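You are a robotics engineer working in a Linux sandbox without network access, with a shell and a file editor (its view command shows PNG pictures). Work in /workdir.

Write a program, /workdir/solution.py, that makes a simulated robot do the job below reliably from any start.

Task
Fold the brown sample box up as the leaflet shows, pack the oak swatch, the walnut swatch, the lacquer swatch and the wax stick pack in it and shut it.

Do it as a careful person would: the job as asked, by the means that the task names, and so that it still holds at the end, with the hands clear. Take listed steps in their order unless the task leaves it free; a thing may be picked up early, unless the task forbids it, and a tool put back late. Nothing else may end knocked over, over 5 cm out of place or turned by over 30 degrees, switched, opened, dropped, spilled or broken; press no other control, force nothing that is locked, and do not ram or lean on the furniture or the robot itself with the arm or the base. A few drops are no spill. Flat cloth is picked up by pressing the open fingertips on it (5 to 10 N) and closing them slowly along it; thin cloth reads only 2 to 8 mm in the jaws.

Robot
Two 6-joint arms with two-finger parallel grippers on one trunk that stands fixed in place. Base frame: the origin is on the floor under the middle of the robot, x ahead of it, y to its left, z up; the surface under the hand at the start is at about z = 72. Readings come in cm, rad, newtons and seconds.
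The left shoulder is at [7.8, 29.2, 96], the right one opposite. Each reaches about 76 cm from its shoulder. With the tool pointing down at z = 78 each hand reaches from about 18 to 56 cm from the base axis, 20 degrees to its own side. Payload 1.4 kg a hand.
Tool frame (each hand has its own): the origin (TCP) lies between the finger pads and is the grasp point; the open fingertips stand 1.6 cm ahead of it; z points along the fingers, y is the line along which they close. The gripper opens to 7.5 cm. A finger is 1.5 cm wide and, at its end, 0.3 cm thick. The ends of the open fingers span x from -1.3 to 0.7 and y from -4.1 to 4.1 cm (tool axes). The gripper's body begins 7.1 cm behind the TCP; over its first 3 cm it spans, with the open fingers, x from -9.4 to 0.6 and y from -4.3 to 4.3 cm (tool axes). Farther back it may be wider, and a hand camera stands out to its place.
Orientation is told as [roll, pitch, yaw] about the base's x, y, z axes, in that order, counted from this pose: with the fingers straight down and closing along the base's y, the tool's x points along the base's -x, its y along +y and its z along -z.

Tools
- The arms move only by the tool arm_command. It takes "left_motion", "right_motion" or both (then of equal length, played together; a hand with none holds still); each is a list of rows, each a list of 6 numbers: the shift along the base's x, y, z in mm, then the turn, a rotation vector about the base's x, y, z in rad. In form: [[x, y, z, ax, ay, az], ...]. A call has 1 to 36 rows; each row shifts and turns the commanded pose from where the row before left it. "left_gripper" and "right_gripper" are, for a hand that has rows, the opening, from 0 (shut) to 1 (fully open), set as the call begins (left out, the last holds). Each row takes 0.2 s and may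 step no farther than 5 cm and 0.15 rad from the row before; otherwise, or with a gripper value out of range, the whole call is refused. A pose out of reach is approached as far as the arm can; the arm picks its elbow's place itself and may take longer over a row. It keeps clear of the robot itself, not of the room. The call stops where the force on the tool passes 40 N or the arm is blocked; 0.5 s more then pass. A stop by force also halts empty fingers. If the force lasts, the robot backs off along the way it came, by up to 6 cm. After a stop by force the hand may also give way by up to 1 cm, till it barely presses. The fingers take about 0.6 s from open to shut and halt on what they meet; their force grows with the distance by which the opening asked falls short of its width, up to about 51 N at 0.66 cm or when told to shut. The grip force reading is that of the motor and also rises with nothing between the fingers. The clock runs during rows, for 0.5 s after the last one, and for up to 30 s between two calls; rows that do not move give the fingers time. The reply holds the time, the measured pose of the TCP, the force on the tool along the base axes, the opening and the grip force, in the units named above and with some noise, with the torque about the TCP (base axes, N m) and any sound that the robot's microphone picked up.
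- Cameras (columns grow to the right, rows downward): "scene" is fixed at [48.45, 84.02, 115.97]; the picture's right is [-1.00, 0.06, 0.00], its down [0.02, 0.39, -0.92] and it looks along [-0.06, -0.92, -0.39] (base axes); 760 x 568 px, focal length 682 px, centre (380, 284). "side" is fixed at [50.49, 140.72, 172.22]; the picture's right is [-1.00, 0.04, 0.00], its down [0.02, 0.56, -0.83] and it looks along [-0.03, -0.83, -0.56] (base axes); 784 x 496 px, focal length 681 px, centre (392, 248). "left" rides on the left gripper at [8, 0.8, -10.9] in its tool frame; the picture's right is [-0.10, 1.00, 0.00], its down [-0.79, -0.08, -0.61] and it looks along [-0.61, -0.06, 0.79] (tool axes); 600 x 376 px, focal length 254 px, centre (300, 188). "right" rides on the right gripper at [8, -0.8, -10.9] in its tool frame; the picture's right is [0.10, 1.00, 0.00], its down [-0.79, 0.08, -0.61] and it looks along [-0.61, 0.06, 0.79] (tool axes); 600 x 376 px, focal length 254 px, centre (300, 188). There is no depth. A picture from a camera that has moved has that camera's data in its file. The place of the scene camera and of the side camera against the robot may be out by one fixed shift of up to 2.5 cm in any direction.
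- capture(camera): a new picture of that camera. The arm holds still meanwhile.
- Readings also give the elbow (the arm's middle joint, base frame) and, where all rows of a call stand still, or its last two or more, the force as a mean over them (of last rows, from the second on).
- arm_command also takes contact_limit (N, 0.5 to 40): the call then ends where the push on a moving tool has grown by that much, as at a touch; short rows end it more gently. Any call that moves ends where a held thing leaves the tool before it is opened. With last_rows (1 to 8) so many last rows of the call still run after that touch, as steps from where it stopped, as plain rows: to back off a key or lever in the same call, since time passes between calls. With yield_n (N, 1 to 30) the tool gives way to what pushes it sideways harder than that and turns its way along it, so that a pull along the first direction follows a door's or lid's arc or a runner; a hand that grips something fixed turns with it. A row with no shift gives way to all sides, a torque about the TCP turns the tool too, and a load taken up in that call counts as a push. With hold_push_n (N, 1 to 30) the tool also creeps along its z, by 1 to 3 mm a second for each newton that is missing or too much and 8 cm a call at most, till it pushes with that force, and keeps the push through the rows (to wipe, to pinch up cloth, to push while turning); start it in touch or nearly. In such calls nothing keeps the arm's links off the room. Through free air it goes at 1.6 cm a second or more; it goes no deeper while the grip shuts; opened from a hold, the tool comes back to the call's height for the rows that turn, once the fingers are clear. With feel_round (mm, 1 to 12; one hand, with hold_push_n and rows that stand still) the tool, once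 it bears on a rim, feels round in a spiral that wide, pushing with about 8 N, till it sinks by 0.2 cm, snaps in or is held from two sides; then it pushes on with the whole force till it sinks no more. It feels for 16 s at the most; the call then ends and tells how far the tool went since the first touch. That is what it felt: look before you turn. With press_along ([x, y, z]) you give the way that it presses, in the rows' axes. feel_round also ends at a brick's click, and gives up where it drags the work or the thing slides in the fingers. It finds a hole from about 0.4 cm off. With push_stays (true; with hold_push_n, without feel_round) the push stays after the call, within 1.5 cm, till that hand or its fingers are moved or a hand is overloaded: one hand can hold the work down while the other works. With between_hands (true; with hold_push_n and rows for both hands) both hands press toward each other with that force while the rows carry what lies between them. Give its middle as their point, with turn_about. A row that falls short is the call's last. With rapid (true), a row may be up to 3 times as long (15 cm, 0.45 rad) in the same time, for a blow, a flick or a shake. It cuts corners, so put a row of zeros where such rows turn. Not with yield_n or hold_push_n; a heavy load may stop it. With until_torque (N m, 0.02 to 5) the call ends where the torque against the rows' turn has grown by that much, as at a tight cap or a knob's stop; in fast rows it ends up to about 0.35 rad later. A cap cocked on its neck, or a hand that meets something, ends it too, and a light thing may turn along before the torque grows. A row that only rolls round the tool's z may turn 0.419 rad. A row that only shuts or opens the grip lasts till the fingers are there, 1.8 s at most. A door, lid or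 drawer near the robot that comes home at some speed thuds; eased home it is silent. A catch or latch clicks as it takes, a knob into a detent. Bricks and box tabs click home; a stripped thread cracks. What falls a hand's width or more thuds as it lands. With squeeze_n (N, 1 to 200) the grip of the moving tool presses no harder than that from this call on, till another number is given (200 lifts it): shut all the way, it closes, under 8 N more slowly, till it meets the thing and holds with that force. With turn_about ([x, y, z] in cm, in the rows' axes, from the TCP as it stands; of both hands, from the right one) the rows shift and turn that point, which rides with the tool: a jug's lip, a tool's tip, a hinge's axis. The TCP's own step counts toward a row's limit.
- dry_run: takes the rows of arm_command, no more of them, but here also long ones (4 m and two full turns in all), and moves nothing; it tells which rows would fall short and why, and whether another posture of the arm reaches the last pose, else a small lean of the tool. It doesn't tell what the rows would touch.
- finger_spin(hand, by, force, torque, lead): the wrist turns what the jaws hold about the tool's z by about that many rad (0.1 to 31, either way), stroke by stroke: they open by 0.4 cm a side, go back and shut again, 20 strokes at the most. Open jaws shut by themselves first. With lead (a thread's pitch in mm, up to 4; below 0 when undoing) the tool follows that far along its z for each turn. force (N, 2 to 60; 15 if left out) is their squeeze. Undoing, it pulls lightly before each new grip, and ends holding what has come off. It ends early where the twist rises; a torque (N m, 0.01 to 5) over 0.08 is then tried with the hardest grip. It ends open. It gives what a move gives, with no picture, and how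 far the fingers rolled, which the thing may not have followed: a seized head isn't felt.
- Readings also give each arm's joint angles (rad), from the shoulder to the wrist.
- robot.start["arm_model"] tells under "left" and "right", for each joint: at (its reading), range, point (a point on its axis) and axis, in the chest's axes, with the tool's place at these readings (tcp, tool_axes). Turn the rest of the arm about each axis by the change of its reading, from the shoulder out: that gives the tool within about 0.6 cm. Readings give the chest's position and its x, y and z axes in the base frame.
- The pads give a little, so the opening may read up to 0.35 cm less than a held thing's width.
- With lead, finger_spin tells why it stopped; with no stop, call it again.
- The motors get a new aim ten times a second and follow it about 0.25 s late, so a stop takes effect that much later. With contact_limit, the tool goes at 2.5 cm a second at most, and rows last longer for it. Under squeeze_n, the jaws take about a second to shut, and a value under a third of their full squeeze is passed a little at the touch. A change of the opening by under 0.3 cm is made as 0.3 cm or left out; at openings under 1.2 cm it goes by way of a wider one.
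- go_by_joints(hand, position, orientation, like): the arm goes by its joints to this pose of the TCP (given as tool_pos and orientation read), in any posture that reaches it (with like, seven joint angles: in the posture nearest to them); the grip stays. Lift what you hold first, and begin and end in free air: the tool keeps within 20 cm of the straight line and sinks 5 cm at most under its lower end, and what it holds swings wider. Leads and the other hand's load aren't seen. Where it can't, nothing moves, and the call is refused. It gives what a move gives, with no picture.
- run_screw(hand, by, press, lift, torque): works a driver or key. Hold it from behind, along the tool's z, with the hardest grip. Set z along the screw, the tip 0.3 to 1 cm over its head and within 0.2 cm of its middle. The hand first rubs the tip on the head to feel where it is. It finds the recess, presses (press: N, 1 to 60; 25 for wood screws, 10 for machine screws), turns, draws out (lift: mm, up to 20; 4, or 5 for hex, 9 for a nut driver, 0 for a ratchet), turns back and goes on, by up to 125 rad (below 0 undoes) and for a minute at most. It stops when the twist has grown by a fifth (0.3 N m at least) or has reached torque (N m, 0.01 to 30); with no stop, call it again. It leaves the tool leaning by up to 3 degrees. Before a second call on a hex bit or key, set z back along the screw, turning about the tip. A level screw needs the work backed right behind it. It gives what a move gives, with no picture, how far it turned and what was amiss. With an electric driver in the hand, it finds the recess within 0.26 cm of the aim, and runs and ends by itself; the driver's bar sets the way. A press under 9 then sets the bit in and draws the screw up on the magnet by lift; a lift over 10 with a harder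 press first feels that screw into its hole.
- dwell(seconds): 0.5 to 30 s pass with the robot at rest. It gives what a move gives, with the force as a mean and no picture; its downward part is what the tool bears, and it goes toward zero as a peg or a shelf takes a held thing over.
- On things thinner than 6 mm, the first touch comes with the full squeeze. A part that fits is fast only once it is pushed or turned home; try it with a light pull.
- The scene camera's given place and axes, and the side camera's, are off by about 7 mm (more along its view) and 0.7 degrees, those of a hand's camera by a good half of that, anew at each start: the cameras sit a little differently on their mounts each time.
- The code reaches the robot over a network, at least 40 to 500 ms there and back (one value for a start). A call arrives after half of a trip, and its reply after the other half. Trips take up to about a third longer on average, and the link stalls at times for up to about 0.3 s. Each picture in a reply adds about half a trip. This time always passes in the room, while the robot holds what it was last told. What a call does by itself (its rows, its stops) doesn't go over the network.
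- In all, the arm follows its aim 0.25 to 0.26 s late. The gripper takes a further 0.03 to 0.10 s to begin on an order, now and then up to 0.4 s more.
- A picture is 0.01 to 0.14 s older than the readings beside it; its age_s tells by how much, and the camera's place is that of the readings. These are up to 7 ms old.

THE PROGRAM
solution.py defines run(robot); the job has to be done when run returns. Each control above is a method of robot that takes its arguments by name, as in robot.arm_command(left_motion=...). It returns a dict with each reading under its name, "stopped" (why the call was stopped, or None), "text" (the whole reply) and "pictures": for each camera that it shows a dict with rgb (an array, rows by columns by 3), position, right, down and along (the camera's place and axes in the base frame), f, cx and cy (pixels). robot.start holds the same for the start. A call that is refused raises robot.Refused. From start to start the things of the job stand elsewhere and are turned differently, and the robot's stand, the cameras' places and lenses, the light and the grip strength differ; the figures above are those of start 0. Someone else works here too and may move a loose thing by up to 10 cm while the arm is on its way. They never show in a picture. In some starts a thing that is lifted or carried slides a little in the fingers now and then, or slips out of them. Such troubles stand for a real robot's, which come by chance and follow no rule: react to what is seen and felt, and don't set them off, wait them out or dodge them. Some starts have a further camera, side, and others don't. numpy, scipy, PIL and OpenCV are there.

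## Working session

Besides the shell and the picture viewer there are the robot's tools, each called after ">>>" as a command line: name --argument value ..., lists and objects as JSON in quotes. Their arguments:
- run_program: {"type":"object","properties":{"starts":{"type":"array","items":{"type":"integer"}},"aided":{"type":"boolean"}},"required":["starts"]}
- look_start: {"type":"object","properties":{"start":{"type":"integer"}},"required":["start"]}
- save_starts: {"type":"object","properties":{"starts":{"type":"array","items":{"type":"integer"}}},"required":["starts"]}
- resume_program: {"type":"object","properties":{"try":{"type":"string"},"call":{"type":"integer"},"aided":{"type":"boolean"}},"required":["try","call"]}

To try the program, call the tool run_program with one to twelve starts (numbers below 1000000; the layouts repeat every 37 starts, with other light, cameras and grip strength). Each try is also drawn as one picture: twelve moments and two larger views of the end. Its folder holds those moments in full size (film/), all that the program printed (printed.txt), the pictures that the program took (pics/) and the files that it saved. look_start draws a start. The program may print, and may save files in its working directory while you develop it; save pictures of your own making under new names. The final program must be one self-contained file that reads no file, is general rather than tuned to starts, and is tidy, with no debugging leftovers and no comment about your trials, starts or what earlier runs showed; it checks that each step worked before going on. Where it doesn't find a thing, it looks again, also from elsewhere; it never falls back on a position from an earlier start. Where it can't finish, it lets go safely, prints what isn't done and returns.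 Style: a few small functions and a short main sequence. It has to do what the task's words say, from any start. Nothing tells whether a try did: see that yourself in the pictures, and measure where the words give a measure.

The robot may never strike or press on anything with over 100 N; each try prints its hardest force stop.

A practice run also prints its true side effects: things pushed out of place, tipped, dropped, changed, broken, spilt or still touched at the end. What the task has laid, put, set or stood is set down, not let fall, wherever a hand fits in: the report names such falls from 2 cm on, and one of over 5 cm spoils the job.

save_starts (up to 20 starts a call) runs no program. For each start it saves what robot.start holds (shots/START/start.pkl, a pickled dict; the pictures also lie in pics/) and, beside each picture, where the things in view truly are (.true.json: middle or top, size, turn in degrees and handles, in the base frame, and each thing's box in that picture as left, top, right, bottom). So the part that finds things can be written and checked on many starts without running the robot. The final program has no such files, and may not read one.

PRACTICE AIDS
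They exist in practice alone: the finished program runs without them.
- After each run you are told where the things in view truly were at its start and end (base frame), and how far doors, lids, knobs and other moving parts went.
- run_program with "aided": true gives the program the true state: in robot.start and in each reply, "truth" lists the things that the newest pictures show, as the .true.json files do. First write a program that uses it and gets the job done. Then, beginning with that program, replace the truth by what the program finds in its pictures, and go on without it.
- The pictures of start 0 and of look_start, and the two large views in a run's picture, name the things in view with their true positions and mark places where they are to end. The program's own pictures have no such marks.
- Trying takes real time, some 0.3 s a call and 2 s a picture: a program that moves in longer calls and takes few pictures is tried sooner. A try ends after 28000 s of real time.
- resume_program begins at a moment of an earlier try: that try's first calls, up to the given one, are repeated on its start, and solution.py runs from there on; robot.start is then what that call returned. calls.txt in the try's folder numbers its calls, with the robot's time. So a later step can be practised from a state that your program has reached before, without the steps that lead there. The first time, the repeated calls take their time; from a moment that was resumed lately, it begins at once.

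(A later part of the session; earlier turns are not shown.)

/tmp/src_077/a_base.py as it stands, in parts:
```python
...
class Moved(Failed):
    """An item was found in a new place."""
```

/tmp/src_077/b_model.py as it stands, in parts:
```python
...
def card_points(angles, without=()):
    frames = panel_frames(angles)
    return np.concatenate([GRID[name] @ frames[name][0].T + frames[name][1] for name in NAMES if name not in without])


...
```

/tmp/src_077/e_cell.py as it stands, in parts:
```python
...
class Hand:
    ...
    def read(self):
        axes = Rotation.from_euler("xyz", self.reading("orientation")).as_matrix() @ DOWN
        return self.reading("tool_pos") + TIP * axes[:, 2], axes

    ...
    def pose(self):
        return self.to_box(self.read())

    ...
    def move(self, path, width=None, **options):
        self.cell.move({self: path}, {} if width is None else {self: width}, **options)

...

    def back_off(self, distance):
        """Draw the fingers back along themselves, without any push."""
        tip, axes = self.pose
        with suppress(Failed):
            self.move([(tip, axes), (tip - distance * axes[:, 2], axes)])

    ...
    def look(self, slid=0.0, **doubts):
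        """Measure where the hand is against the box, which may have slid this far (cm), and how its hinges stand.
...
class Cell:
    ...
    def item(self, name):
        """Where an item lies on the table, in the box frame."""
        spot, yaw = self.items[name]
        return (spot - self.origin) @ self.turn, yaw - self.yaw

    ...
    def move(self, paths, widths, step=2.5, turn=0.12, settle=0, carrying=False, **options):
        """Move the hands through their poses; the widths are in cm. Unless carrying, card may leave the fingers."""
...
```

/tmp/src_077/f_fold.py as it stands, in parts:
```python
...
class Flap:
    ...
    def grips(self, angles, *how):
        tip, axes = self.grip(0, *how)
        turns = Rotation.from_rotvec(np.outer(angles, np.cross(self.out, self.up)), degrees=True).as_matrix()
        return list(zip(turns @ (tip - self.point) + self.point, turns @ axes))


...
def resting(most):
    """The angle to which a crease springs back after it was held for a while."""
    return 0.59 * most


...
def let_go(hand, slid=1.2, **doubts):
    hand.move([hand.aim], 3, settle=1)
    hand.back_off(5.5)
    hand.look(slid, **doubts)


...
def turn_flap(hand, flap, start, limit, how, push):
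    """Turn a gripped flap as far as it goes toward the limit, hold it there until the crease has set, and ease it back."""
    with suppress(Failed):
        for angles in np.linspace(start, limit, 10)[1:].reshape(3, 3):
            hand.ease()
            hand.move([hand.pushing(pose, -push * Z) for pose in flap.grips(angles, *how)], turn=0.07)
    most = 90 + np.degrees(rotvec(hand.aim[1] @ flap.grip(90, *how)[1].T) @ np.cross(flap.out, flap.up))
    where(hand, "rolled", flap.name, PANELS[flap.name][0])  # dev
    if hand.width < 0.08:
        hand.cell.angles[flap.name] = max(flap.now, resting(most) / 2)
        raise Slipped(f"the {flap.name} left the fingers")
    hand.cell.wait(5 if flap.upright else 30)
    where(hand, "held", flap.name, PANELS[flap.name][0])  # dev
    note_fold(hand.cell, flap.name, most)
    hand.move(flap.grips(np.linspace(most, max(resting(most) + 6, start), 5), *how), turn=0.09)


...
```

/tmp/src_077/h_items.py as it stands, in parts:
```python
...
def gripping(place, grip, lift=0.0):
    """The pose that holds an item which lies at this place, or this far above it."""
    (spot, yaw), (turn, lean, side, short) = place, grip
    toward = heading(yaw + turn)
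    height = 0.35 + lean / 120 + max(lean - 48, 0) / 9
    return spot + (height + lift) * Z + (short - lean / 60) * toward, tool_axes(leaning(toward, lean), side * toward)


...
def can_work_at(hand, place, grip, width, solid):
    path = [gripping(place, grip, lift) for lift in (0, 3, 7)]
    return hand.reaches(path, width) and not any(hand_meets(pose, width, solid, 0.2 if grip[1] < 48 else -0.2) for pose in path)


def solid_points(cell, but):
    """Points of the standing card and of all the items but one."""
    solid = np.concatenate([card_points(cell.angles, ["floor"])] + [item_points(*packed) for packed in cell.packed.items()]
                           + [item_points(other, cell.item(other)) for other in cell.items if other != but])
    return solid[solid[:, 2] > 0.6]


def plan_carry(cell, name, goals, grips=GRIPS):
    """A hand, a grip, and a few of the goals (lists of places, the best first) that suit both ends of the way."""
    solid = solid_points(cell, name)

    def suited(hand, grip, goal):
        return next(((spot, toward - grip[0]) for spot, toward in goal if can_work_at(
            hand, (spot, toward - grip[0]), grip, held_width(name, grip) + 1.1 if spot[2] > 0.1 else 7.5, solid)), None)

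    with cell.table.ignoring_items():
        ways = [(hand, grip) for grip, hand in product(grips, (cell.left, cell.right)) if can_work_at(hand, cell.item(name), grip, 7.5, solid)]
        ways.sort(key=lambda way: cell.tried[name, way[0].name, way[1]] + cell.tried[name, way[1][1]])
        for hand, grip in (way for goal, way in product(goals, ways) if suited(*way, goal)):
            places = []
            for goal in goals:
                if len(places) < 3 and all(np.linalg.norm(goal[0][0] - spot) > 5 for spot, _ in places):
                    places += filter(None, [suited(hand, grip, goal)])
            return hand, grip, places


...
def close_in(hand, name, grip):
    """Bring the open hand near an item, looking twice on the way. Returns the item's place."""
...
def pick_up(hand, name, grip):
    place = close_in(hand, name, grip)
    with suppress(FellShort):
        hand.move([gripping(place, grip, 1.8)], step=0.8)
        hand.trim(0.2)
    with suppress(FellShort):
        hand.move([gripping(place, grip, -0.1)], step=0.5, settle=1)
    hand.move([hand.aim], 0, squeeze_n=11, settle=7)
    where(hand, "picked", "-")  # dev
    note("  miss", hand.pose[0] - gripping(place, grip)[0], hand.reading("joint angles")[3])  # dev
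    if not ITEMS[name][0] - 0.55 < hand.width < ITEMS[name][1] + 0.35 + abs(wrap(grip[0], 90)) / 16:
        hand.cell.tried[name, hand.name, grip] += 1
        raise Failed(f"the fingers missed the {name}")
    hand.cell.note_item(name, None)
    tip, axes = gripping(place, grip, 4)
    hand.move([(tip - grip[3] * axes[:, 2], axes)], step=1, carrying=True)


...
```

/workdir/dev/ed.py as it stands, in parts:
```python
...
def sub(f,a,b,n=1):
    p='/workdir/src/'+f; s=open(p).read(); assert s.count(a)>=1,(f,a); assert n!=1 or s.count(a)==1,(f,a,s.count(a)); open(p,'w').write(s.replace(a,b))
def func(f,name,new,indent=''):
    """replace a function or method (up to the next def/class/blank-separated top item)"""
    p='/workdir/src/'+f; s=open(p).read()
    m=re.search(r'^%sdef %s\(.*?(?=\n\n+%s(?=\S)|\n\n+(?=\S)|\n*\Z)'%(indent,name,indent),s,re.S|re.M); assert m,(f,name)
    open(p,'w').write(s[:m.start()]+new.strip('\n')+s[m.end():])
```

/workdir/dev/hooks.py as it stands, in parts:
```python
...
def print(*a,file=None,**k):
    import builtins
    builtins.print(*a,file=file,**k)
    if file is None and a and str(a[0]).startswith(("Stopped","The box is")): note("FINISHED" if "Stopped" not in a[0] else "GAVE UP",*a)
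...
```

```bash
cd /workdir; grep -nE "^---|FAILED|TXT|STOP|located|items|GAVE" runs/077_start95/log.txt | cut -c1-190 | head -60
```

```text
1:located 9 5 [30.52,-10.07] -146.48 boxerr [0.1,-0.6] -0.5  TRUE 
2:items True oak [44.2,15.2] wal [56.0,-6.7] lac [60.3,15.4] wax [50.8,10.8]
3:--- carry walnut swatch left 270 42 1 0 [-41.7,-20.44,0.0] -303.53 3
14:--- pinch sideL left -2 -1 10
22:--- roll sideL 150.85 left 5 -30 -1
28:TXT 51 left hand out of reach, approached as far as the arm can: row 9 (row 9: the arm would meet the robot's body; short by 0.2 cm and 0.052 rad)
31:TXT 53 left hand out of reach, approached as far as the arm can: row 1 (row 1: the arm would meet the robot's body; short by 1.0 cm and 0.017 rad)
33:TXT 55 left hand out of reach, approached as far as the arm can: row 1 (row 1: the arm would meet the robot's body; short by 0.5 cm and 0.017 rad)
35:--- pinch sideL right 2 1 10
39:!!! FAILED 62 fold_flap sideL (2, -2, 5, -5) 85 92 the box is not where it should be
40:located 76 5 [39.15,5.19] -148.27 boxerr [-0.1,-0.6] -0.7 sideL=71 fearL=-8 TRUE sideL=78 fearL=-8
41:items True oak [46.1,16.5] wal [53.6,30.5] lac [59.9,15.1] wax [51.1,11.2]
42:--- roll sideL 151.5 left 5 -42 -1
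50:--- pinch sideR left 2 -1 10
58:--- roll sideR 138.55 left 5 -15 -1
67:--- press sideR left 168.93 2 -1
84:--- carry oak swatch left 90 30 1 0 [-35.28,-17.56,0.0] -109.7 3
96:--- carry wax stick pack right 244 48 1 0.8 [26.56,58.04,0.0] -307.38 3
99:!!! FAILED 163 put_aside wax stick pack the wax stick pack was moved
100:--- carry wax stick pack left 180 30 1 0 [-32.16,-5.59,0.0] -211.54 2
102:!!! FAILED 166 put_aside wax stick pack the wax stick pack is not where it was
103:located 188 4 [62.75,31.89] -102.59 boxerr [2.3,-2.1] -0.4 tilt 6 sideR=86 fearR=-12 sideL=90 TRUE back=2 sideL=72 lid=2 fearL=7 sideR=85 inner=2 fearR=-8
104:items False wal [53.6,30.5] oak [63.0,39.0] lac [61.3,15.8] wax [53.4,12.0]
105:items False oak [63.0,39.0] wal [46.7,23.8] lac [59.0,14.3] wax [49.5,12.5]
106:--- carry wax stick pack right 180 42 1 0 [90.62,2.04,0.0] -292.13 3
117:--- carry walnut swatch left 180 12 1 0 [19.7,-10.72,0.0] -277.08 1
119:!!! FAILED 221 put_aside walnut swatch the walnut swatch was moved
120:--- carry walnut swatch left 90 12 1 0 [19.7,-10.72,0.0] -187.08 2
122:!!! FAILED 223 put_aside walnut swatch the walnut swatch was moved
123:--- carry walnut swatch left 90 12 1 0 [18.08,-17.23,0.0] -185.87 1
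125:!!! FAILED 225 put_aside walnut swatch the walnut swatch was moved
126:--- carry walnut swatch left 90 12 1 0 [19.7,-10.72,0.0] -187.08 2
128:!!! FAILED 227 put_aside walnut swatch the walnut swatch was moved
129:--- carry walnut swatch left 90 12 1 0 [19.7,-10.72,0.0] -187.08 2
136:!!! FAILED 236 put_aside walnut swatch the fingers missed the walnut swatch
137:located 249 4 [64.45,28.02] -106.18 boxerr [-1.8,-2.7] -0.8 tilt 5 sideR=86 fearR=-10 sideL=90 fearL=-2 TRUE sideL=73 lid=2 fearL=7 sideR=85 fearR=-7
138:items False oak [63.0,39.0] wal [38.1,24.3] lac [60.7,12.8] wax [49.3,-66.9]
139:items False oak [63.0,39.0] wal [46.7,11.9] lac [58.9,14.4] wax [49.3,-66.9]
140:--- carry walnut swatch right 180 36 1 0 [98.22,-1.12,0.0] -304.03 3
142:!!! FAILED 261 put_aside walnut swatch the walnut swatch is not where it was
143:located 274 4 [64.36,27.81] -106.24 boxerr [-2.0,-2.6] -0.8 tilt 5 sideR=86 fearR=-8 sideL=90 fearL=-4 TRUE sideL=73 lid=2 fearL=7 sideR=85 wingR=2 fearR=-7
144:items False oak [63.0,39.0] wal [37.7,24.3] lac [60.8,12.6] wax [49.2,-67.9]
145:items False oak [63.0,39.0] wal [46.6,12.1] lac [58.9,14.3] wax [49.2,-67.9]
146:--- carry walnut swatch right 0 42 1 0 [97.99,-1.0,0.0] -123.98 3
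148:!!! FAILED 286 put_aside walnut swatch the walnut swatch is not where it was
149:GAVE UP Stopped: the walnut swatch is not where it was. Not done: fold in the ears; fold up and lock the front wall; fold the lid's flaps; pack the swatches and the wax stick pack; shut 
```

```bash
cd /workdir; for s in 75 81 82 83 85 87 89 90 92 93 94; do echo "== $s"; grep -E "FAILED|STOP.*force|TXT.*(leant|thud|struck|fell|knock)|eased|blocked place|roll failed" runs/077_start$s/log.txt | cut -c1-150 | awk '{k=$0; sub(/TXT [0-9]+/,"",k); gsub(/[0-9]+/,"",k); if(k!=p) print; p=k}'; done
```

```text
== 75
!!! FAILED 54 put_aside wax stick pack the wax stick pack is not where it was
  roll failed
== 81
STOP 487 stopped in row 2 (right hand): the force on the tool passed its limit at 40 N (the readings are from after the stop); the commanded pose is n
  roll failed
== 82
STOP 52 stopped in row 10 (right hand): the force on the tool passed its limit at 40 N (the readings are from after the stop); the commanded pose is n
  roll failed
!!! FAILED 196 fold_flap sideL (2, -2, 5, -5) 85 92 the box is not where it should be
== 83
!!! FAILED 12 put_aside lacquer swatch the lacquer swatch was moved
!!! FAILED 105 fold_flap sideL (2, -2, 5, -5) 85 92 the box is not where it should be
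TXT 182 the right forearm leant on something, up to 4 N
STOP 544 stopped in row 12 (right hand): the force on the tool passed its limit at 40 N (the readings are from after the stop); the commanded pose is 
  roll failed
!!! FAILED 593 fold_flap wingL (1.5, 4, -0.5) 88 95 the box is not where it should be
  roll failed
STOP 923 stopped in row 5 (right hand): the force on the tool passed its limit at 40 N (the readings are from after the stop); the commanded pose is n
!!! FAILED 923 pack oak swatch stopped in row 5 (right hand): the force on the tool passed its limit at 40 N (the readings are from after the stop); t
== 85
== 87
  blocked place
!!! FAILED 646 pack lacquer swatch stopped in row 8 (left hand): the held thing left the tool; the commanded pose is now the measured one
!!! FAILED 729 shut_lid the right hand cannot reach [ 0. 29. 14.]
== 89
!!! FAILED 207 fold_ear fearL a pose was out of reach
== 90
TXT 253 the right forearm leant on something, up to 5 N
== 92
  blocked place
!!! FAILED 173 fold_flap sideL (2, -2, 5, -5) 85 92 the box is not where it should be
  roll failed
STOP 444 stopped in row 10 (right hand): the force on the tool passed its limit at 54 N (the readings are from after the stop); the commanded pose is 
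!!! FAILED 478 fold_front the tabs of the front wall did not click
!!! FAILED 802 pack oak swatch stopped in row 4 (left hand): the held thing left the tool; the commanded pose is now the measured one
!!! FAILED 847 pack walnut swatch the walnut swatch was moved
!!! FAILED 889 pack lacquer swatch the lacquer swatch was moved
== 93
TXT 20 heard: thud
!!! FAILED 20 put_aside walnut swatch stopped in row 36 (right hand): the held thing left the tool; the commanded pose is now the measured one
== 94
TXT 614 the right forearm leant on something, up to 11 N
!!! FAILED 670 raise_lid the lid does not stay up
```

```bash
cd /workdir; sed -n '22,41p;67,103p' runs/077_start95/log.txt | cut -c1-175
```

```text
--- roll sideL 150.85 left 5 -30 -1
look 42 l 0.85 off [0.1,0.0,0.3] [-2.7,0.2,1.2] boxerr [0.1,-0.8] -1.1 sideL 22/22
  trim 44 [0.01,-0.07,-0.2] [0.13,0.01,-0.03] [-0.3,-0.6,-0.1]
  felt 46 0.55 0.02 [-0.37,-1.57,2.6]
  around 47 l tip [-11.4,5.1,1.3] w 3.07 g 0 F [-2,0,1] sideL=22 boxerr [0.1,-0.8] -1.1
  gripped 48 l tip [-10.8,5.5,2.6] w 0.23 g 50 F [2,-2,5] sideL=49 boxerr [0.1,-0.5] -3.1
TXT 51 left hand out of reach, approached as far as the arm can: row 9 (row 9: the arm would meet the robot's body; short by 0.2 cm and 0.052 rad)
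  rolled 51 l tip [-5.6,5.9,3.6] w 0.29 g 50 F [1,0,7] sideL=142 boxerr [0.1,0.7] -1.1
  held 52 l tip [-5.5,5.9,3.4] w 0.2 g 50 F [2,-1,7] sideL=146 boxerr [0.1,0.7] -1.1
TXT 53 left hand out of reach, approached as far as the arm can: row 1 (row 1: the arm would meet the robot's body; short by 1.0 cm and 0.017 rad)
  roll failed
TXT 55 left hand out of reach, approached as far as the arm can: row 1 (row 1: the arm would meet the robot's body; short by 0.5 cm and 0.017 rad)
look 56 l 0.58 off [-0.0,0.0,-0.2] [0.3,-1.1,1.2] boxerr [4.1,-5.6] -4.3 sideL -6/131 fearL 0/-9 bearL 4/-10
--- pinch sideL right 2 1 10
resync left [-0.72,1.96,-4.42]
  second look 0.09
look 59 r 0.09 off [-0.0,0.0,0.0] [2.4,-2.1,-0.3] boxerr [-12.8,-13.6] -7.3 fearL 0/-8
!!! FAILED 62 fold_flap sideL (2, -2, 5, -5) 85 92 the box is not where it should be
located 76 5 [39.15,5.19] -148.27 boxerr [-0.1,-0.6] -0.7 sideL=71 fearL=-8 TRUE sideL=78 fearL=-8
items True oak [46.1,16.5] wal [53.6,30.5] lac [59.9,15.1] wax [51.1,11.2]
--- press sideR left 168.93 2 -1
look 124 l 0.84 off [0.0,-0.1,-0.6] [-3.3,0.5,1.2] boxerr [0.6,-0.1] -0.1 fearL -8/-18 fearR 0/-1 sideR 80/81
  trim 126 [-0.3,0.16,-0.29] [-0.02,-0.07,0.09] [0.0,0.6,0.3]
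  felt 129 1.0 -0.26 [0.59,-0.79,3.4]
  route 130 l tip [6.3,2.4,0.7] w 7.39 g 0 F [0,2,13]  boxerr [0.5,-0.1] -0.1
  route 131 l tip [5.8,2.2,1.3] w 6.7 g 0 F [3,-3,20]  boxerr [0.5,-0.1] -0.1
  route 132 l tip [5.5,2.2,1.4] w 6.09 g 0 F [2,0,22]  boxerr [0.5,-0.1] -0.1
  route 133 l tip [5.2,2.2,1.2] w 5.42 g 0 F [3,-2,21]  boxerr [0.5,-0.1] -0.1
  route 134 l tip [4.9,2.2,1.1] w 4.73 g 0 F [2,0,22]  boxerr [0.5,-0.1] -0.1
  route 135 l tip [4.7,2.2,0.9] w 4.15 g 0 F [1,0,20]  boxerr [0.5,-0.1] -0.1
  route 136 l tip [5.1,2.3,0.7] w 3.6 g 3 F [-1,1,22]  boxerr [0.5,-0.1] -0.1
  route 137 l tip [5.8,2.4,0.6] w 3.16 g 4 F [0,1,20]  boxerr [0.5,-0.1] -0.1
  held 138 l tip [5.8,2.3,0.5] w 3.16 g 3 F [-1,0,22] sideR=144 boxerr [0.5,-0.1] -0.1
  route 139 l tip [5.8,2.2,1.1] w 4.12 g 0 F [5,-3,10]  boxerr [0.5,-0.1] -0.1
  route 140 l tip [6.2,2.2,1.5] w 5.48 g 0 F [3,0,9]  boxerr [0.2,-0.1] -0.1
  route 141 l tip [6.7,2.3,1.7] w 6.7 g 0 F [1,3,12]  boxerr [0.2,-0.1] -0.1
look 143 l 0.82 off [-0.0,-0.1,-0.6] [-3.5,0.9,1.2] boxerr [0.3,0.0] -0.7 fearL -8/-16 fearR 0/-8 sideR 86/86 bearR -8/-8
--- carry oak swatch left 90 30 1 0 [-35.28,-17.56,0.0] -109.7 3
  sight 145 oak swatch [-1.9,0.2,-1.2] -5.3 1.0
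  trim 147 [-0.44,0.07,-0.13] [0.21,-0.1,0.0] [0.2,-0.0,0.3]
  sight 148 oak swatch [-0.0,0.0,-0.9] -1.92 0.55
  trim 150 [-0.27,0.22,-0.06] [0.1,-0.03,0.01] [0.2,0.1,0.4]
  picked 152 l tip [-11.6,-5.0,-0.3] w 4.76 g 10 F [-1,0,1]  boxerr [0.1,-1.0] -8.7
  miss [-0.12,0.19,-0.02] 1.78
resync left [-1.57,-1.87,-0.99]
  trim 156 [-0.19,-0.16,-0.13] [0.07,0.11,-0.07] [-0.2,0.2,-0.2]
  over 157 l tip [-36.6,-17.2,1.9] w 5.86 g 11 F [2,0,1]  boxerr [-33.2,-4.4] 43.3 tilt 2
  set 158 l tip [-36.8,-17.1,1.3] w 5.89 g 13 F [3,-1,1]  boxerr [-33.3,-4.3] 42.3 tilt 3
  lies [-12.0,-7.9,0.0] 23
--- carry wax stick pack right 244 48 1 0.8 [26.56,58.04,0.0] -307.38 3
resync left [1.68,1.88,0.94]
  sight 163 wax stick pack [-2.7,-0.5,1.9] 15.2 0.41
!!! FAILED 163 put_aside wax stick pack the wax stick pack was moved
--- carry wax stick pack left 180 30 1 0 [-32.16,-5.59,0.0] -211.54 2
  sight 166 wax stick pack None None 0.09
!!! FAILED 166 put_aside wax stick pack the wax stick pack is not where it was
located 188 4 [62.75,31.89] -102.59 boxerr [2.3,-2.1] -0.4 tilt 6 sideR=86 fearR=-12 sideL=90 TRUE back=2 sideL=72 lid=2 fearL=7 sideR=85 inner=2 fearR=-8
```

View /workdir/runs/077_start95/film.png

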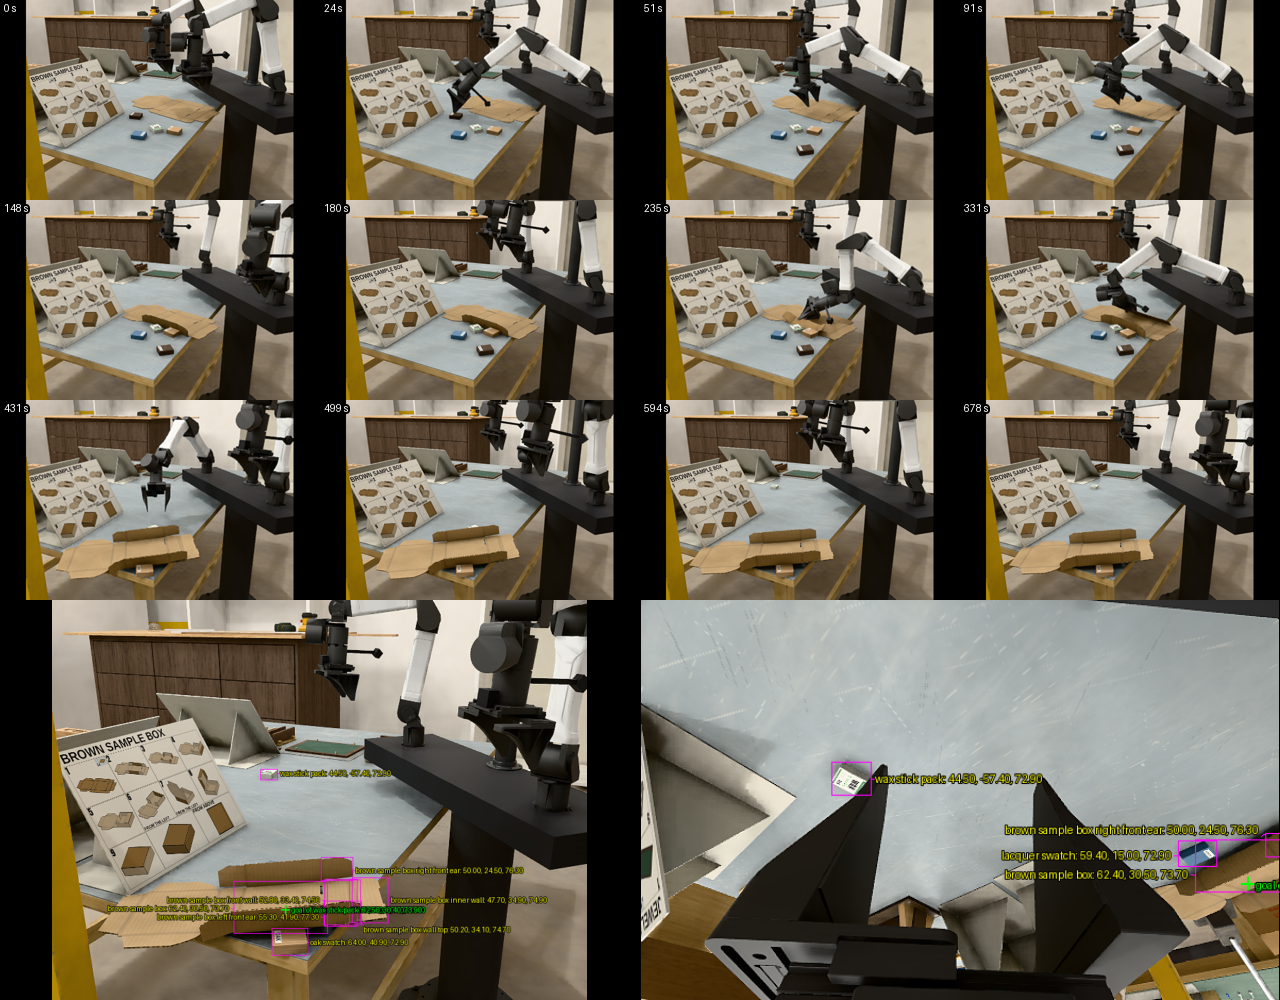

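```bash
cd /workdir; for s in 82 83 92; do echo "== $s"; grep -B11 -A1 "FAILED.*fold_flap" runs/077_start$s/log.txt | grep -vE "trim|felt" | cut -c1-165; done
```

```text
== 82
--- roll sideL 155.0 right 2 15 1
look 183 r 0.86 off [-0.3,-0.2,-0.0] [-0.8,-0.2,0.8] boxerr [0.1,-0.2] -0.5 sideL 13/14
  around 188 r tip [-12.0,2.2,1.3] w 3.1 g 0 F [-4,-2,2] sideL=14 boxerr [0.1,-0.2] -0.5
  gripped 189 r tip [-11.4,2.4,2.0] w 0.26 g 53 F [2,1,4] sideL=30 boxerr [0.9,-0.0] 0.5
STOP 191 stopped in row 9 (right hand): the held thing left the tool; the commanded pose is now the measured one
  rolled 193 r tip [-5.7,2.4,0.5] w 0.0 g 41 F [0,0,3] sideL=26 boxerr [3.4,-0.1] 0.5
  roll failed
TXT 195 right hand out of reach, approached as far as the arm can: row 3 (row 3: the arm would meet the robot's body; short by 0.4 cm and 0.0 rad)
look 196 r 0.28 off [-0.3,-0.2,-0.1] [-0.8,-0.2,0.8] boxerr [3.4,-0.1] 0.5 sideL 92/23
!!! FAILED 196 fold_flap sideL (2, -2, 5, -5) 85 92 the box is not where it should be
TXT 199 right hand out of reach, approached as far as the arm can: row 2 (row 2: the arm would meet the robot's body; short by 1.4 cm and 0.0 rad)
== 83
  steered 83 r tip [8.5,3.2,3.5] w 0.21 g 52 F [0,-1,0] sideR=91 boxerr [0.9,1.4] -5.2 tilt 1
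look 86 r 0.75 off [0.3,0.7,-0.7] [-3.7,3.7,1.0] boxerr [0.7,0.9] -1.9 fearR 0/-1 bearR -0/-1
--- pinch sideL left -5 -1 10
look 89 l 0.84 off [-0.5,-0.2,-0.6] [-3.7,-3.6,-0.4] boxerr [0.8,0.5] -1.0 fearR 0/-1
  shut 100 l tip [-10.5,-5.0,-0.1] w 6.55 g 20 F [1,-2,28]  boxerr [0.5,0.5] -1.0
  rolled 101 l tip [-9.9,-4.9,1.6] w 4.46 g 8 F [-5,-3,24] sideL=40 boxerr [1.3,0.8] 0.0
  held 102 l tip [-9.9,-4.8,1.6] w 4.21 g 19 F [-3,-2,25] sideL=39 boxerr [1.4,0.8] 0.0
look 105 l 0.31 off [-0.5,-0.2,-0.6] [-3.7,-3.6,-0.4] boxerr [1.9,0.9] 1.0 fearR 0/-1 sideL 19/19
!!! FAILED 105 fold_flap sideL (2, -2, 5, -5) 85 92 the box is not where it should be
located 118 5 [32.52,-13.6] -142.11 boxerr [-1.6,-0.6] -0.9 sideR=88 sideL=16 TRUE sideR=84 sideL=19
--
  around 582 r tip [8.6,-3.2,3.3] w 3.01 g 0 F [0,0,0] sideR=92 boxerr [-0.4,1.5] -1.6
  gripped 583 r tip [8.8,-3.2,3.3] w 0.21 g 52 F [1,1,2] sideR=92 boxerr [-0.5,1.4] -0.6 tilt 1
  steered 585 r tip [8.8,-3.3,3.8] w 0.21 g 52 F [0,-1,0] sideR=92 boxerr [-0.4,0.7] 3.2 tilt 1
look 588 r 0.69 off [1.1,-0.4,-0.6] [-6.0,1.1,0.9] boxerr [-0.1,1.4] -1.8
--- roll wingL 111.16 right 1.5 30 -1
resync right [0.62,-0.37,-0.71]
look 590 r 0.42 off [1.1,-0.4,-0.6] [-6.0,1.1,0.9] boxerr [-0.1,1.4] -1.8 wingL 17/20
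  roll failed
TXT 592 right hand out of reach, approached as far as the arm can: row 2 (row 2: joint 4 at its end (1 is at the shoulder); short by 0.9 cm and 0.0 rad)
look 593 r 0.36 off [1.1,-0.4,-0.6] [-6.0,1.1,0.9] boxerr [-0.1,1.4] -1.8 wingL 17/20
!!! FAILED 593 fold_flap wingL (1.5, 4, -0.5) 88 95 the box is not where it should be
TXT 596 right hand out of reach, approached as far as the arm can: row 2 (row 2: joint 4 at its end (1 is at the shoulder); short by 1.9 cm and 0.0 rad)
== 92
  route 162 l tip [4.3,-5.2,0.4] w 4.42 g 0 F [2,-1,20]  boxerr [-0.5,-1.1] -0.6
  route 163 l tip [4.3,-5.2,0.3] w 3.82 g 0 F [0,2,18]  boxerr [-0.5,-1.1] -0.6
  route 164 l tip [5.1,-5.3,0.2] w 3.25 g 4 F [-1,5,18]  boxerr [-0.6,-1.0] -0.6
  route 165 l tip [5.7,-5.6,0.1] w 3.0 g 3 F [1,0,20]  boxerr [-0.6,-1.0] -0.6
  held 166 l tip [5.8,-5.5,0.1] w 3.0 g 3 F [1,2,19] sideR=149 boxerr [-0.6,-1.0] -0.6
  route 167 l tip [5.1,-5.7,0.5] w 3.78 g 0 F [4,-3,6]  boxerr [-0.6,-1.0] -0.6
  route 168 l tip [5.3,-5.7,1.0] w 5.14 g 0 F [3,-1,7]  boxerr [-0.7,-1.1] -0.6
  route 169 l tip [6.0,-5.6,1.4] w 6.59 g 0 F [0,3,8]  boxerr [-0.8,-1.0] -0.6
look 171 l 0.79 off [-0.1,0.6,0.1] [8.7,-2.4,2.6] boxerr [-0.4,-1.0] -0.0 fearL -2/-38 sideR 83/89 fearR -15/-16 bearR -12/-16
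--- pinch sideL left -5 -1 10
look 173 l 0.21 off [-0.1,0.6,0.1] [8.7,-2.4,2.6] boxerr [-0.4,-1.0] -0.0 fearL -2/-38 bearR -12/-16
!!! FAILED 173 fold_flap sideL (2, -2, 5, -5) 85 92 the box is not where it should be
located 186 5 [41.21,-3.38] -148.14 boxerr [-0.4,-0.7] 0.1 sideR=83 fearR=-15 sideL=92 fearL=-39 TRUE sideR=89 fearR=-16 fearL=-38 sideL=94
```

```bash
cd /workdir; cat > /tmp/e4.py <<'EOF'
exec(open('/workdir/dev/ed.py').read())
func('e_cell.py','back_off','''
    def withdraw(self, path, **options):
        """Follow poses that lead away from the work; where the arm falls short, go on farther from the trunk."""
        for shift in (0, 1.5, 3, 4.5):
            with suppress(FellShort):
                return self.move([(tip + shift * X @ self.cell.turn, axes) for tip, axes in path[-1 if shift else 0:]], **options)

    def back_off(self, distance):
        """Draw the fingers back along themselves, without any push."""
        tip, axes = self.pose
        with suppress(Failed):
            self.withdraw([(tip, axes), (tip - distance * axes[:, 2], axes)])
''','    ')
sub('f_fold.py','hand.move(flap.grips(np.linspace(most, max(resting(most) + 6, start), 5), *how), turn=0.09)','hand.withdraw(flap.grips(np.linspace(most, max(resting(most) + 6, start), 5), *how), turn=0.09)')
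sub('f_fold.py','''    hand.move([hand.aim], 3, settle=1)
    hand.back_off(5.5)
    hand.look(slid''','''    hand.withdraw([hand.aim], width=3, settle=1)
    hand.back_off(5.5)
    hand.look(slid''')
sub('h_items.py','''def solid_points(''','''def between_fingers(pose, points):
    """Whether the open fingers would close on any of the points."""
    x, y, z = ((points - pose[0]) @ pose[1]).T
    return ((np.abs(y) < 3.9) & (np.abs(z + 4) < 4) & (x < 0.6) & (x > 0.8 * z - 0.6)).any()


def solid_points(''')
sub('h_items.py','''        ways = [(hand, grip) for grip, hand in product(grips, (cell.left, cell.right)) if can_work_at(hand, cell.item(name), grip, 7.5, solid)]
''','''        grips = [grip for grip in grips if not between_fingers(gripping(cell.item(name), grip), solid)]
        ways = [(hand, grip) for grip, hand in product(grips, (cell.left, cell.right)) if can_work_at(hand, cell.item(name), grip, 7.5, solid)]
''')
sub('h_items.py','''    place = close_in(hand, name, grip)
''','''    place = close_in(hand, name, grip)
    if between_fingers(gripping(hand.cell.item(name), grip), card_points(hand.cell.angles, ["floor"], 1.2)):
        raise Moved(f"the {name} lies against the box")
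''')
EOF
python3 /tmp/e4.py; grep -n "def card_points" -B2 -A12 src/b_model.py;  grep -B14 -A3 "FAILED.*shut_lid" runs/077_start87/log.txt | grep -vE "trim|felt|inside" | cut -c1-165; grep -B8 -A2 "FAILED.*raise_lid" runs/077_start94/log.txt | grep -vE "trim|felt|inside" | cut -c1-185
```

```text
90-
91-
92:def card_points(angles, without=()):
93-    frames = panel_frames(angles)
94-    return np.concatenate([GRID[name] @ frames[name][0].T + frames[name][1] for name in NAMES if name not in without])
95-
96-
97-def card_depths(frames, eye, points):
98-    """For each panel, where the rays from the eye through the points meet it (1 is at the point)."""
99-    depths = np.full((len(NAMES), len(points)), np.inf)
100-    for i, name in enumerate(NAMES):
101-        turn, shift = frames[name]
102-        start, ray = (eye - shift) @ turn, (points - eye) @ turn
103-        face = CARD if start[2] > CARD / 2 else 0.0
104-        t = (face - start[2]) / np.where(ray[:, 2] == 0, 1e-9, ray[:, 2])
--- steer sideR right 11 3 0 -1 to (40, -9) -170 room 19.65
look 709 r 0.78 off [-0.2,-0.2,-0.4] [-1.5,-4.1,3.9] boxerr [0.0,-0.8] 0.8 bearR 93/88
  around 712 r tip [8.7,3.0,2.9] w 2.99 g 0 F [0,0,0] sideR=90 boxerr [0.0,-0.8] 0.8
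  gripped 713 r tip [8.8,3.0,2.9] w 0.21 g 56 F [0,0,0] sideR=90 boxerr [0.0,-0.8] 0.8
  steered 715 r tip [8.8,3.0,2.9] w 0.21 g 56 F [0,-1,0] sideR=90 boxerr [-0.1,-0.3] -3.0
look 718 r 0.7 off [-0.2,-0.2,0.4] [-2.0,-1.8,3.9] boxerr [-0.4,-0.9] -0.2 bearR 87/88
--- shut 30 90 0 [-0.0,0.47,-0.88] [1.0,0.0,0.0]
look 721 l 0.73 off [0.1,-0.0,-0.5] [-0.1,1.0,-1.4] boxerr [-0.2,-0.6] -0.2 back 35/36
  horn 725 l tip [-0.1,-7.1,4.0] w 1.12 g 20 F [1,-1,0] front=89 boxerr [-0.2,-0.5] -0.2
  horn 727 l tip [-0.3,-7.0,3.2] w 1.56 g 11 F [0,0,0] front=89 boxerr [-0.2,-0.5] -0.2
look 729 r 0.75 off [-0.3,-0.2,-0.4] [-1.8,-5.5,3.8] boxerr [-0.0,-0.4] -0.3 back 34/36 lid 2/-0
!!! FAILED 729 shut_lid the right hand cannot reach [ 0. 29. 14.]
located 746 3 [39.69,-9.55] -174.9 boxerr [-0.5,-0.7] 0.9 front=90 inner=180 back=34 lid=3 tuck=76 sideR=90 fearR=90 wingR=101 sideL=90 fearL=90 wingL=97 TRUE front=
items True
--- shut 30 75 0 [-0.0,0.47,-0.88] [1.0,0.0,0.0]
  route 656 r tip [-7.9,20.2,5.5] w 0.23 g 18 F [-2,1,-2] front=89 top=84 inner=179 back=10 tuck=77 boxerr [0.8,0.2] 0.6
  route 657 r tip [-7.8,17.5,9.0] w 0.28 g 19 F [2,1,-2] front=89 top=84 inner=179 back=23 lid=8 tuck=77 boxerr [0.8,0.2] 0.6
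  route 658 r tip [-7.8,14.3,11.4] w 0.29 g 16 F [2,0,-3] front=89 top=84 inner=179 back=40 lid=8 tuck=77 boxerr [0.8,0.2] 0.6
  route 659 r tip [-7.6,10.5,12.8] w 0.29 g 16 F [1,1,-3] front=89 top=84 inner=179 back=58 lid=7 tuck=77 boxerr [0.8,0.2] 0.6
STOP 660 stopped in row 4 (right hand): the held thing left the tool; the commanded pose is now the measured one
  route 661 r tip [-8.1,6.6,14.0] w 0.0 g 40 F [-1,0,0] front=89 top=84 inner=179 back=16 boxerr [0.8,0.3] 0.6
  held 662 r tip [-8.2,6.6,14.0] w 0.0 g 40 F [1,1,-1] back=16 boxerr [0.8,0.3] 0.6
look 670 r 0.86 off [0.5,0.1,-0.1] [-1.9,-0.9,-1.9] boxerr [0.5,0.3] -0.1 bearL 94/88 back 12/16 lid 1/-2 wingL 93/96
!!! FAILED 670 raise_lid the lid does not stay up
located 683 5 [39.86,-10.82] -164.62 boxerr [0.0,0.3] -0.4 front=90 inner=180 back=15 tuck=74 sideR=90 fearR=90 wingR=105 sideL=90 fearL=90 wingL=93 TRUE front=89 sideR=90 top=84 fearR=
items True oak [42.3,-59.8] wal [56.8,13.5] lac [47.7,15.0] wax [50.8,24.7]
```

```bash
cd /workdir; cat > /tmp/e5.py <<'EOF'
exec(open('/workdir/dev/ed.py').read())
sub('h_items.py','''card_points(hand.cell.angles, ["floor"], 1.2)):
        raise Moved(f"the {name} lies against the box")''','''solid_points(hand.cell, name)):
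        raise Moved(f"the {name} lies too near to something else")''')
EOF
python3 /tmp/e5.py; dev/strip /tmp/x.py; dev/dry x19.py 1 4 9 12 21 23 | cut -c1-150; for s in 81 82 83 92; do grep -B5 -A3 "STOP.*force" runs/077_start$s/log.txt | grep -vE "trim|felt|inside" | cut -c1-150 | head -20; echo; done
```

```text
2417 lines; longest 165
1 FINISHED The box is folded, packed and shut. carry 7 steer 6 haz 2 unr 0 21.3s | plan_pinch plan_pinch plan_press  | 
4 FINISHED The box is folded, packed and shut. carry 8 steer 6 haz 2 unr 0 24.1s | plan_pinch plan_pinch plan_press  | 
9 FINISHED The box is folded, packed and shut. carry 6 steer 6 haz 2 unr 0 24.4s | plan_pinch plan_pinch plan_press  | 
12 FINISHED The box is folded, packed and shut. carry 5 steer 5 haz 2 unr 0 21.2s | plan_pinch plan_press  | 
21 FINISHED The box is folded, packed and shut. carry 5 steer 8 haz 2 unr 0 24.5s | plan_pinch plan_roll plan_pinch plan_roll plan_close  | 
23 FINISHED The box is folded, packed and shut. carry 8 steer 6 haz 6 unr 0 21.3s | plan_pinch plan_pinch plan_press  | 
--- roll tuck 132.2 right 0 0 1
look 480 r 0.92 off [0.3,-0.3,0.0] [0.4,-2.4,2.3] boxerr [-0.5,-0.0] -1.5 tuck 31/30
  around 486 r tip [0.2,27.7,0.8] w 3.04 g 0 F [2,-1,0] tuck=30 boxerr [-0.6,-0.1] -1.5
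STOP 487 stopped in row 2 (right hand): the force on the tool passed its limit at 40 N (the readings are from after the stop); the commanded pose is n
  roll failed
look 490 r 0.91 off [0.3,-0.2,-0.2] [0.7,-2.3,2.3] boxerr [-0.6,-0.4] -0.5 tuck 34/30
--- roll tuck 132.2 right 3 0 1

--- pinch sideR right 2 -1 10
look 45 r 0.93 off [0.1,0.1,0.0] [-1.1,0.7,0.8] boxerr [0.1,-0.1] 0.2
  shut 51 r tip [10.7,2.0,-0.2] w 6.7 g 17 F [0,0,29]  boxerr [0.4,-0.1] 0.2
STOP 52 stopped in row 10 (right hand): the force on the tool passed its limit at 40 N (the readings are from after the stop); the commanded pose is n
  rolled 52 r tip [10.3,1.3,1.8] w 6.37 g 0 F [-1,1,0] sideR=15 boxerr [0.2,-0.1] 0.2
  held 53 r tip [10.0,1.5,1.5] w 5.68 g 0 F [1,-1,2] sideR=15 boxerr [0.2,-0.1] 0.2
look 56 r 0.93 off [0.1,0.1,0.0] [-1.5,0.7,0.8] boxerr [-0.1,-0.2] -0.7 sideR 17/15

--- pinch wingL right 1.5 -1 10
look 536 r 0.86 off [0.6,0.9,-0.6] [0.1,5.3,1.1] boxerr [0.6,-0.3] -1.0
  shut 543 r tip [-9.1,21.4,-0.3] w 6.37 g 20 F [0,1,25] wingL=12 boxerr [0.2,-0.3] -0.0
STOP 544 stopped in row 12 (right hand): the force on the tool passed its limit at 40 N (the readings are from after the stop); the commanded pose is 
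  rolled 544 r tip [-8.7,21.6,2.8] w 4.67 g 0 F [2,0,4] wingL=26 boxerr [0.5,-0.4] -2.0
  held 545 r tip [-8.6,21.7,2.7] w 4.6 g 0 F [0,1,6] wingL=26 boxerr [0.5,-0.4] -2.0
look 548 r 0.88 off [0.6,0.8,-0.4] [0.7,4.8,1.1] boxerr [0.3,-0.3] -1.1 wingL 25/26
--
--- carry oak swatch right 90 36 1 0 [-3.2,3.3,0.3] -180 3
  sight 912 oak swatch [-0.3,-1.9,0.5] -1.78 0.99
  sight 918 oak swatch [-0.0,-0.2,0.5] -0.93 1.0
STOP 923 stopped in row 5 (right hand): the force on the tool passed its limit at 40 N (the readings are from after the stop); the commanded pose is n
!!! FAILED 923 pack oak swatch stopped in row 5 (right hand): the force on the tool passed its limit at 40 N (the readings are from after the stop); t
resync right [0.88,0.33,1.21]
located 936 5 [39.02,-13.6] -168.89 boxerr [0.3,0.3] -1.1 front=90 inner=180 back=32 tuck=81 sideR=90 fearR=90 wingR=98 sideL=90 fearL=90 wingL=96 TRU

  route 436 r tip [-4.6,-6.6,5.3] w 0.0 g 45 F [0,1,9] front=91 top=28 inner=161 boxerr [0.2,-0.8] -0.7
  route 437 r tip [-4.6,-6.4,4.9] w 0.0 g 45 F [2,1,25] front=91 top=30 inner=162 boxerr [0.2,-0.8] -0.7
  high 442 l tip [1.5,-7.2,3.3] w 2.67 g 0 F [-1,1,1] front=90 top=37 inner=158 boxerr [0.2,-0.8] -1.7
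  soft 443 l tip [1.7,-6.8,3.3] w 1.18 g 10 F [0,-1,0] front=91 top=44 inner=170 boxerr [0.2,-0.8] -1.7
STOP 444 stopped in row 10 (right hand): the force on the tool passed its limit at 54 N (the readings are from after the stop); the commanded pose is 
  down 444 l tip [1.3,-6.7,3.4] w 0.87 g 10 F [-1,0,0] front=90 top=60 inner=179 boxerr [-0.4,-0.9] -0.7 tilt 1
  high 447 l tip [1.6,-6.9,3.3] w 2.28 g 1 F [0,1,1] front=88 top=43 inner=154 boxerr [-0.1,-1.3] 0.3
```

```bash
cd /workdir; dev/strip /tmp/x.py; grep -n "#" /tmp/x.py | cut -c1-170; grep -nE "print|open\(|note\(|where\(hand|truth|HAZ|\.dev" /tmp/x.py | cut -c1-140; awk 'length>140' /tmp/x.py | wc -l; python3 -m pyflakes /tmp/x.py 2>&1 | head; python3 - <<'EOF'
import ast
t=ast.parse(open('/tmp/x.py').read())
L=sorted(((n.end_lineno-n.lineno+1,n.name) for n in ast.walk(t) if isinstance(n,ast.FunctionDef)),reverse=True)
print(len(L),L[:12])
EOF
```

```text
2417 lines; longest 165
92:# ---- The box: panels in the flat blank's frame (cm; x to its right, y to the lid) ----
240:# ---- Pictures ----
453:# ---- Finding things on the table; the views' frame has its z = 0 on the table ----
721:# ---- The arms' shape and kinematics; tips and axes may be single poses or arrays of them ----
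848:# ---- The robot; poses are (fingertip, tool axes) in the box frame, whose z is 0 on the table ----
1212:# ---- Looking over the whole table ----
1343:# ---- Ways to work on the card ----
1930:# ---- The lid ----
2083:# ---- The items ----
2084:# A grip is (turn from the item's x axis toward which the hand leans, lean, camera side, shift toward the near end).
2308:# ---- The job ----
2411:        print("The box is folded, packed and shut.")
2413:        print(f"Stopped: {reason}. Not done: {'; '.join(to_do)}.")
21
python3.13: No module named pyflakes
249 [(34, 'fit_view'), (27, 'pinch_lift'), (25, 'look'), (24, 'make_panels'), (24, 'close_front'), (22, 'visible_edges'), (22, 'arrange'), (21, 'fit_item'), (19, 'raise_lid'), (19, 'lay_lid'), (18, 'travel'), (18, 'shut_lid')]
```

```bash
cd /workdir; grep -nE '^.{136,}$' src/*.py | grep -v '# dev$' | cut -c1-210
```

```text
src/b_model.py:127:    outer = middle + CARD / 2 * np.where(RIM_CUT[:, None], up * (np.sign((up * across).sum(1)) * np.where(cut > 0.004, 0.4, 1))[:, None], across)
src/c_view.py:42:                "wax stick pack": np.maximum(ramp(warmth, 0.02, 0.06) * ramp(warmth, 0.3, 0.2), ramp(green, 0.04, 0.1)) * ramp(shade, -0.9, -0.6)}
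src/c_view.py:97:    drop[fluted] = 0.8 * np.max([sample(view.flutes, line[fluted, 2:-2] + k * tangent[fluted, None]) for k in (-4, -2, 0, 2, 4)], 0) - 0.08
src/c_view.py:171:        return sum(support(view, {**angles, name: angle}, 3 if len(views) == 1 else 1.5) for view in views) - surprise(angle - angles[name], doubt)
src/c_view.py:174:    steps = [step for step in range(-180, 181, 5) if abs(step) <= max(15 + 3 * doubt, reach) and (low < angles[name] + step < high or not step)]
src/c_view.py:181:        return sum(support(view, {**angles, **pair}, 4) for view in views) - sum(surprise(pair[name] - angles[name], 35) for name in names)
src/c_view.py:196:        _, labels = cv2.connectedComponents(cv2.morphologyEx(dark, cv2.MORPH_OPEN, cv2.getStructuringElement(cv2.MORPH_ELLIPSE, (15, 15))))
src/c_wfind.py:99:    edges = (shown * np.linalg.norm(along, axis=-1) * ((np.tanh(steps / 0.3) - 0.5) * probe(open_view, points)[..., 0]).mean(-1)).sum((1, 2))
src/c_wfind.py:112:    poses = np.array([vec(*spot, (yaw or 0) + swing) + random.normal(size=(120, 4)) @ spread for swing in (0, 0, 30, 60, 90, 120, 150)])
src/c_wfind.py:115:        (area, filled, edges), scales = np.reshape(match, (3, *poses.shape[:2])), view.f / np.linalg.norm(poses[..., :3] - view.eye, axis=2)
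src/c_wfind.py:121:        steps = 0.27 * random.normal(size=(104, 16)) @ (best - best.mean(1, keepdims=True)) + reach * random.normal(size=(104, 4)) * random.random((104, 1)) @ spread
src/c_wfind.py:148:                spot, yaw, fill = fit_item(view, name, grid[np.unravel_index(sign.argmax(), sign.shape)] * vec(1, 1, 0), hidden_parts(view, angles), about)
src/c_wfind.py:176:        found.append((shares.sum(), [(old, new) for old, new, share in zip(views, moved, shares) if share > max(0.4, shares.max() - 0.35)], yaw))
src/c_wfind.py:263:        cost = surprise(np.linalg.norm(moved.eye - view.eye), 0.7 + slid) + sum(surprise(found[name] - angles[name], doubts[name]) for name in doubts)
src/e_cell.py:161:        return min(((100 * self.hazards(path, round(width, 1), card, other, load) + len(path), path) for path in paths), key=lambda way: way[0])
src/e_cell.py:171:            self.move([self.to_box(pose) for pose in path], width, step=2.5 if load else 4.5, turn=0.1 if load else 0.145, carrying=load)
src/e_cell.py:343:                self.hear(self.robot.arm_command(**{hand.name + "_motion": [row.tolist() for row in own] for hand, own in part.items()}, **options))
src/f_fold.py:175:    return [(spot + 7 * Z, pose[1]), (spot + 1.2 * Z, pose[1]), pose, hand.pushing(pose, -press * Z) if press and hand.reaches([pose], 0) else pose]
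src/f_fold.py:185:        if holder.cell.supported(hold[0], 2) and gap(holder.room([pose], 0), room) > best[0] and not hand_meets(pose, 0, card[card[:, 2] > 0.8], 0.6):
src/f_fold.py:230:                    score = angles[count - 1] - 12 * (abs(along) > 7) - 0.5 * tilts.index(tilt) - 8 * cell.tried[flap.name, hand.name, along, tilt, side]
src/f_fold.py:298:    limit, hand, how, hold = arrange(cell, [partial(plan_roll, cell, name, least, goal, places, tilts, spots) for least in (enough, 0)], name)
src/f_fold.py:402:        return np.linalg.norm(bow) + sum(max(1 - cell.room_round(card @ turn_z(turn).T + place), 0) + 3 * (not cell.supported(place, 4))
src/g_lid.py:19:            ((15, -35), (0, -35), (-15, -42), (30, -35), (-30, -50)), ("wingR", "wingL"), (cell.right, cell.left), (1.5, -0.5), (1, -1)):
src/h_items.py:56:        ways = [(hand, grip) for grip, hand in product(grips, (cell.left, cell.right)) if can_work_at(hand, cell.item(name), grip, 7.5, solid)]
src/h_items.py:167:        places = [(spot + outward * vec(0.8 * np.sign(spot[0]), -1.2 * (spot[1] < 0), 0), yaw) for spot, yaw in places for outward in (0, 1)]
src/h_items.py:177:    return plan_carry(cell, name, [[(spot + shift, toward) for shift in (0, 0.3 * Y, -0.3 * X * np.sign(spot[0])) for toward in (-90, 90, 0, 180)] for spot in free])
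src/h_items.py:183:    return np.concatenate([cell.in_base(card_points(cell.angles)[::7])] + [walls @ turn_z(yaw).T + vec(*spot, TABLE) for spot, yaw in cell.stations])
src/h_items.py:195:        found += [(cost[k], (spots[k] - cell.origin) @ cell.turn * vec(1, 1, 0), hand) for k in np.argsort(cost) if room[k] > 0 and reach[k] < 63][:25]
src/h_items.py:212:    apart = {other: (other != name) * np.linalg.norm(cell.item(other)[0] - spot - 9 * cell.left.toward_shoulder(spot)) for other in cell.items}
src/i_main.py:31:            return ways[0][0] + 30 * bool(plan_pinch(cell, name, SIDE_PLACES, 0.57)) if ways and plan_pinch(cell, name, SIDE_PLACES) else 0
```

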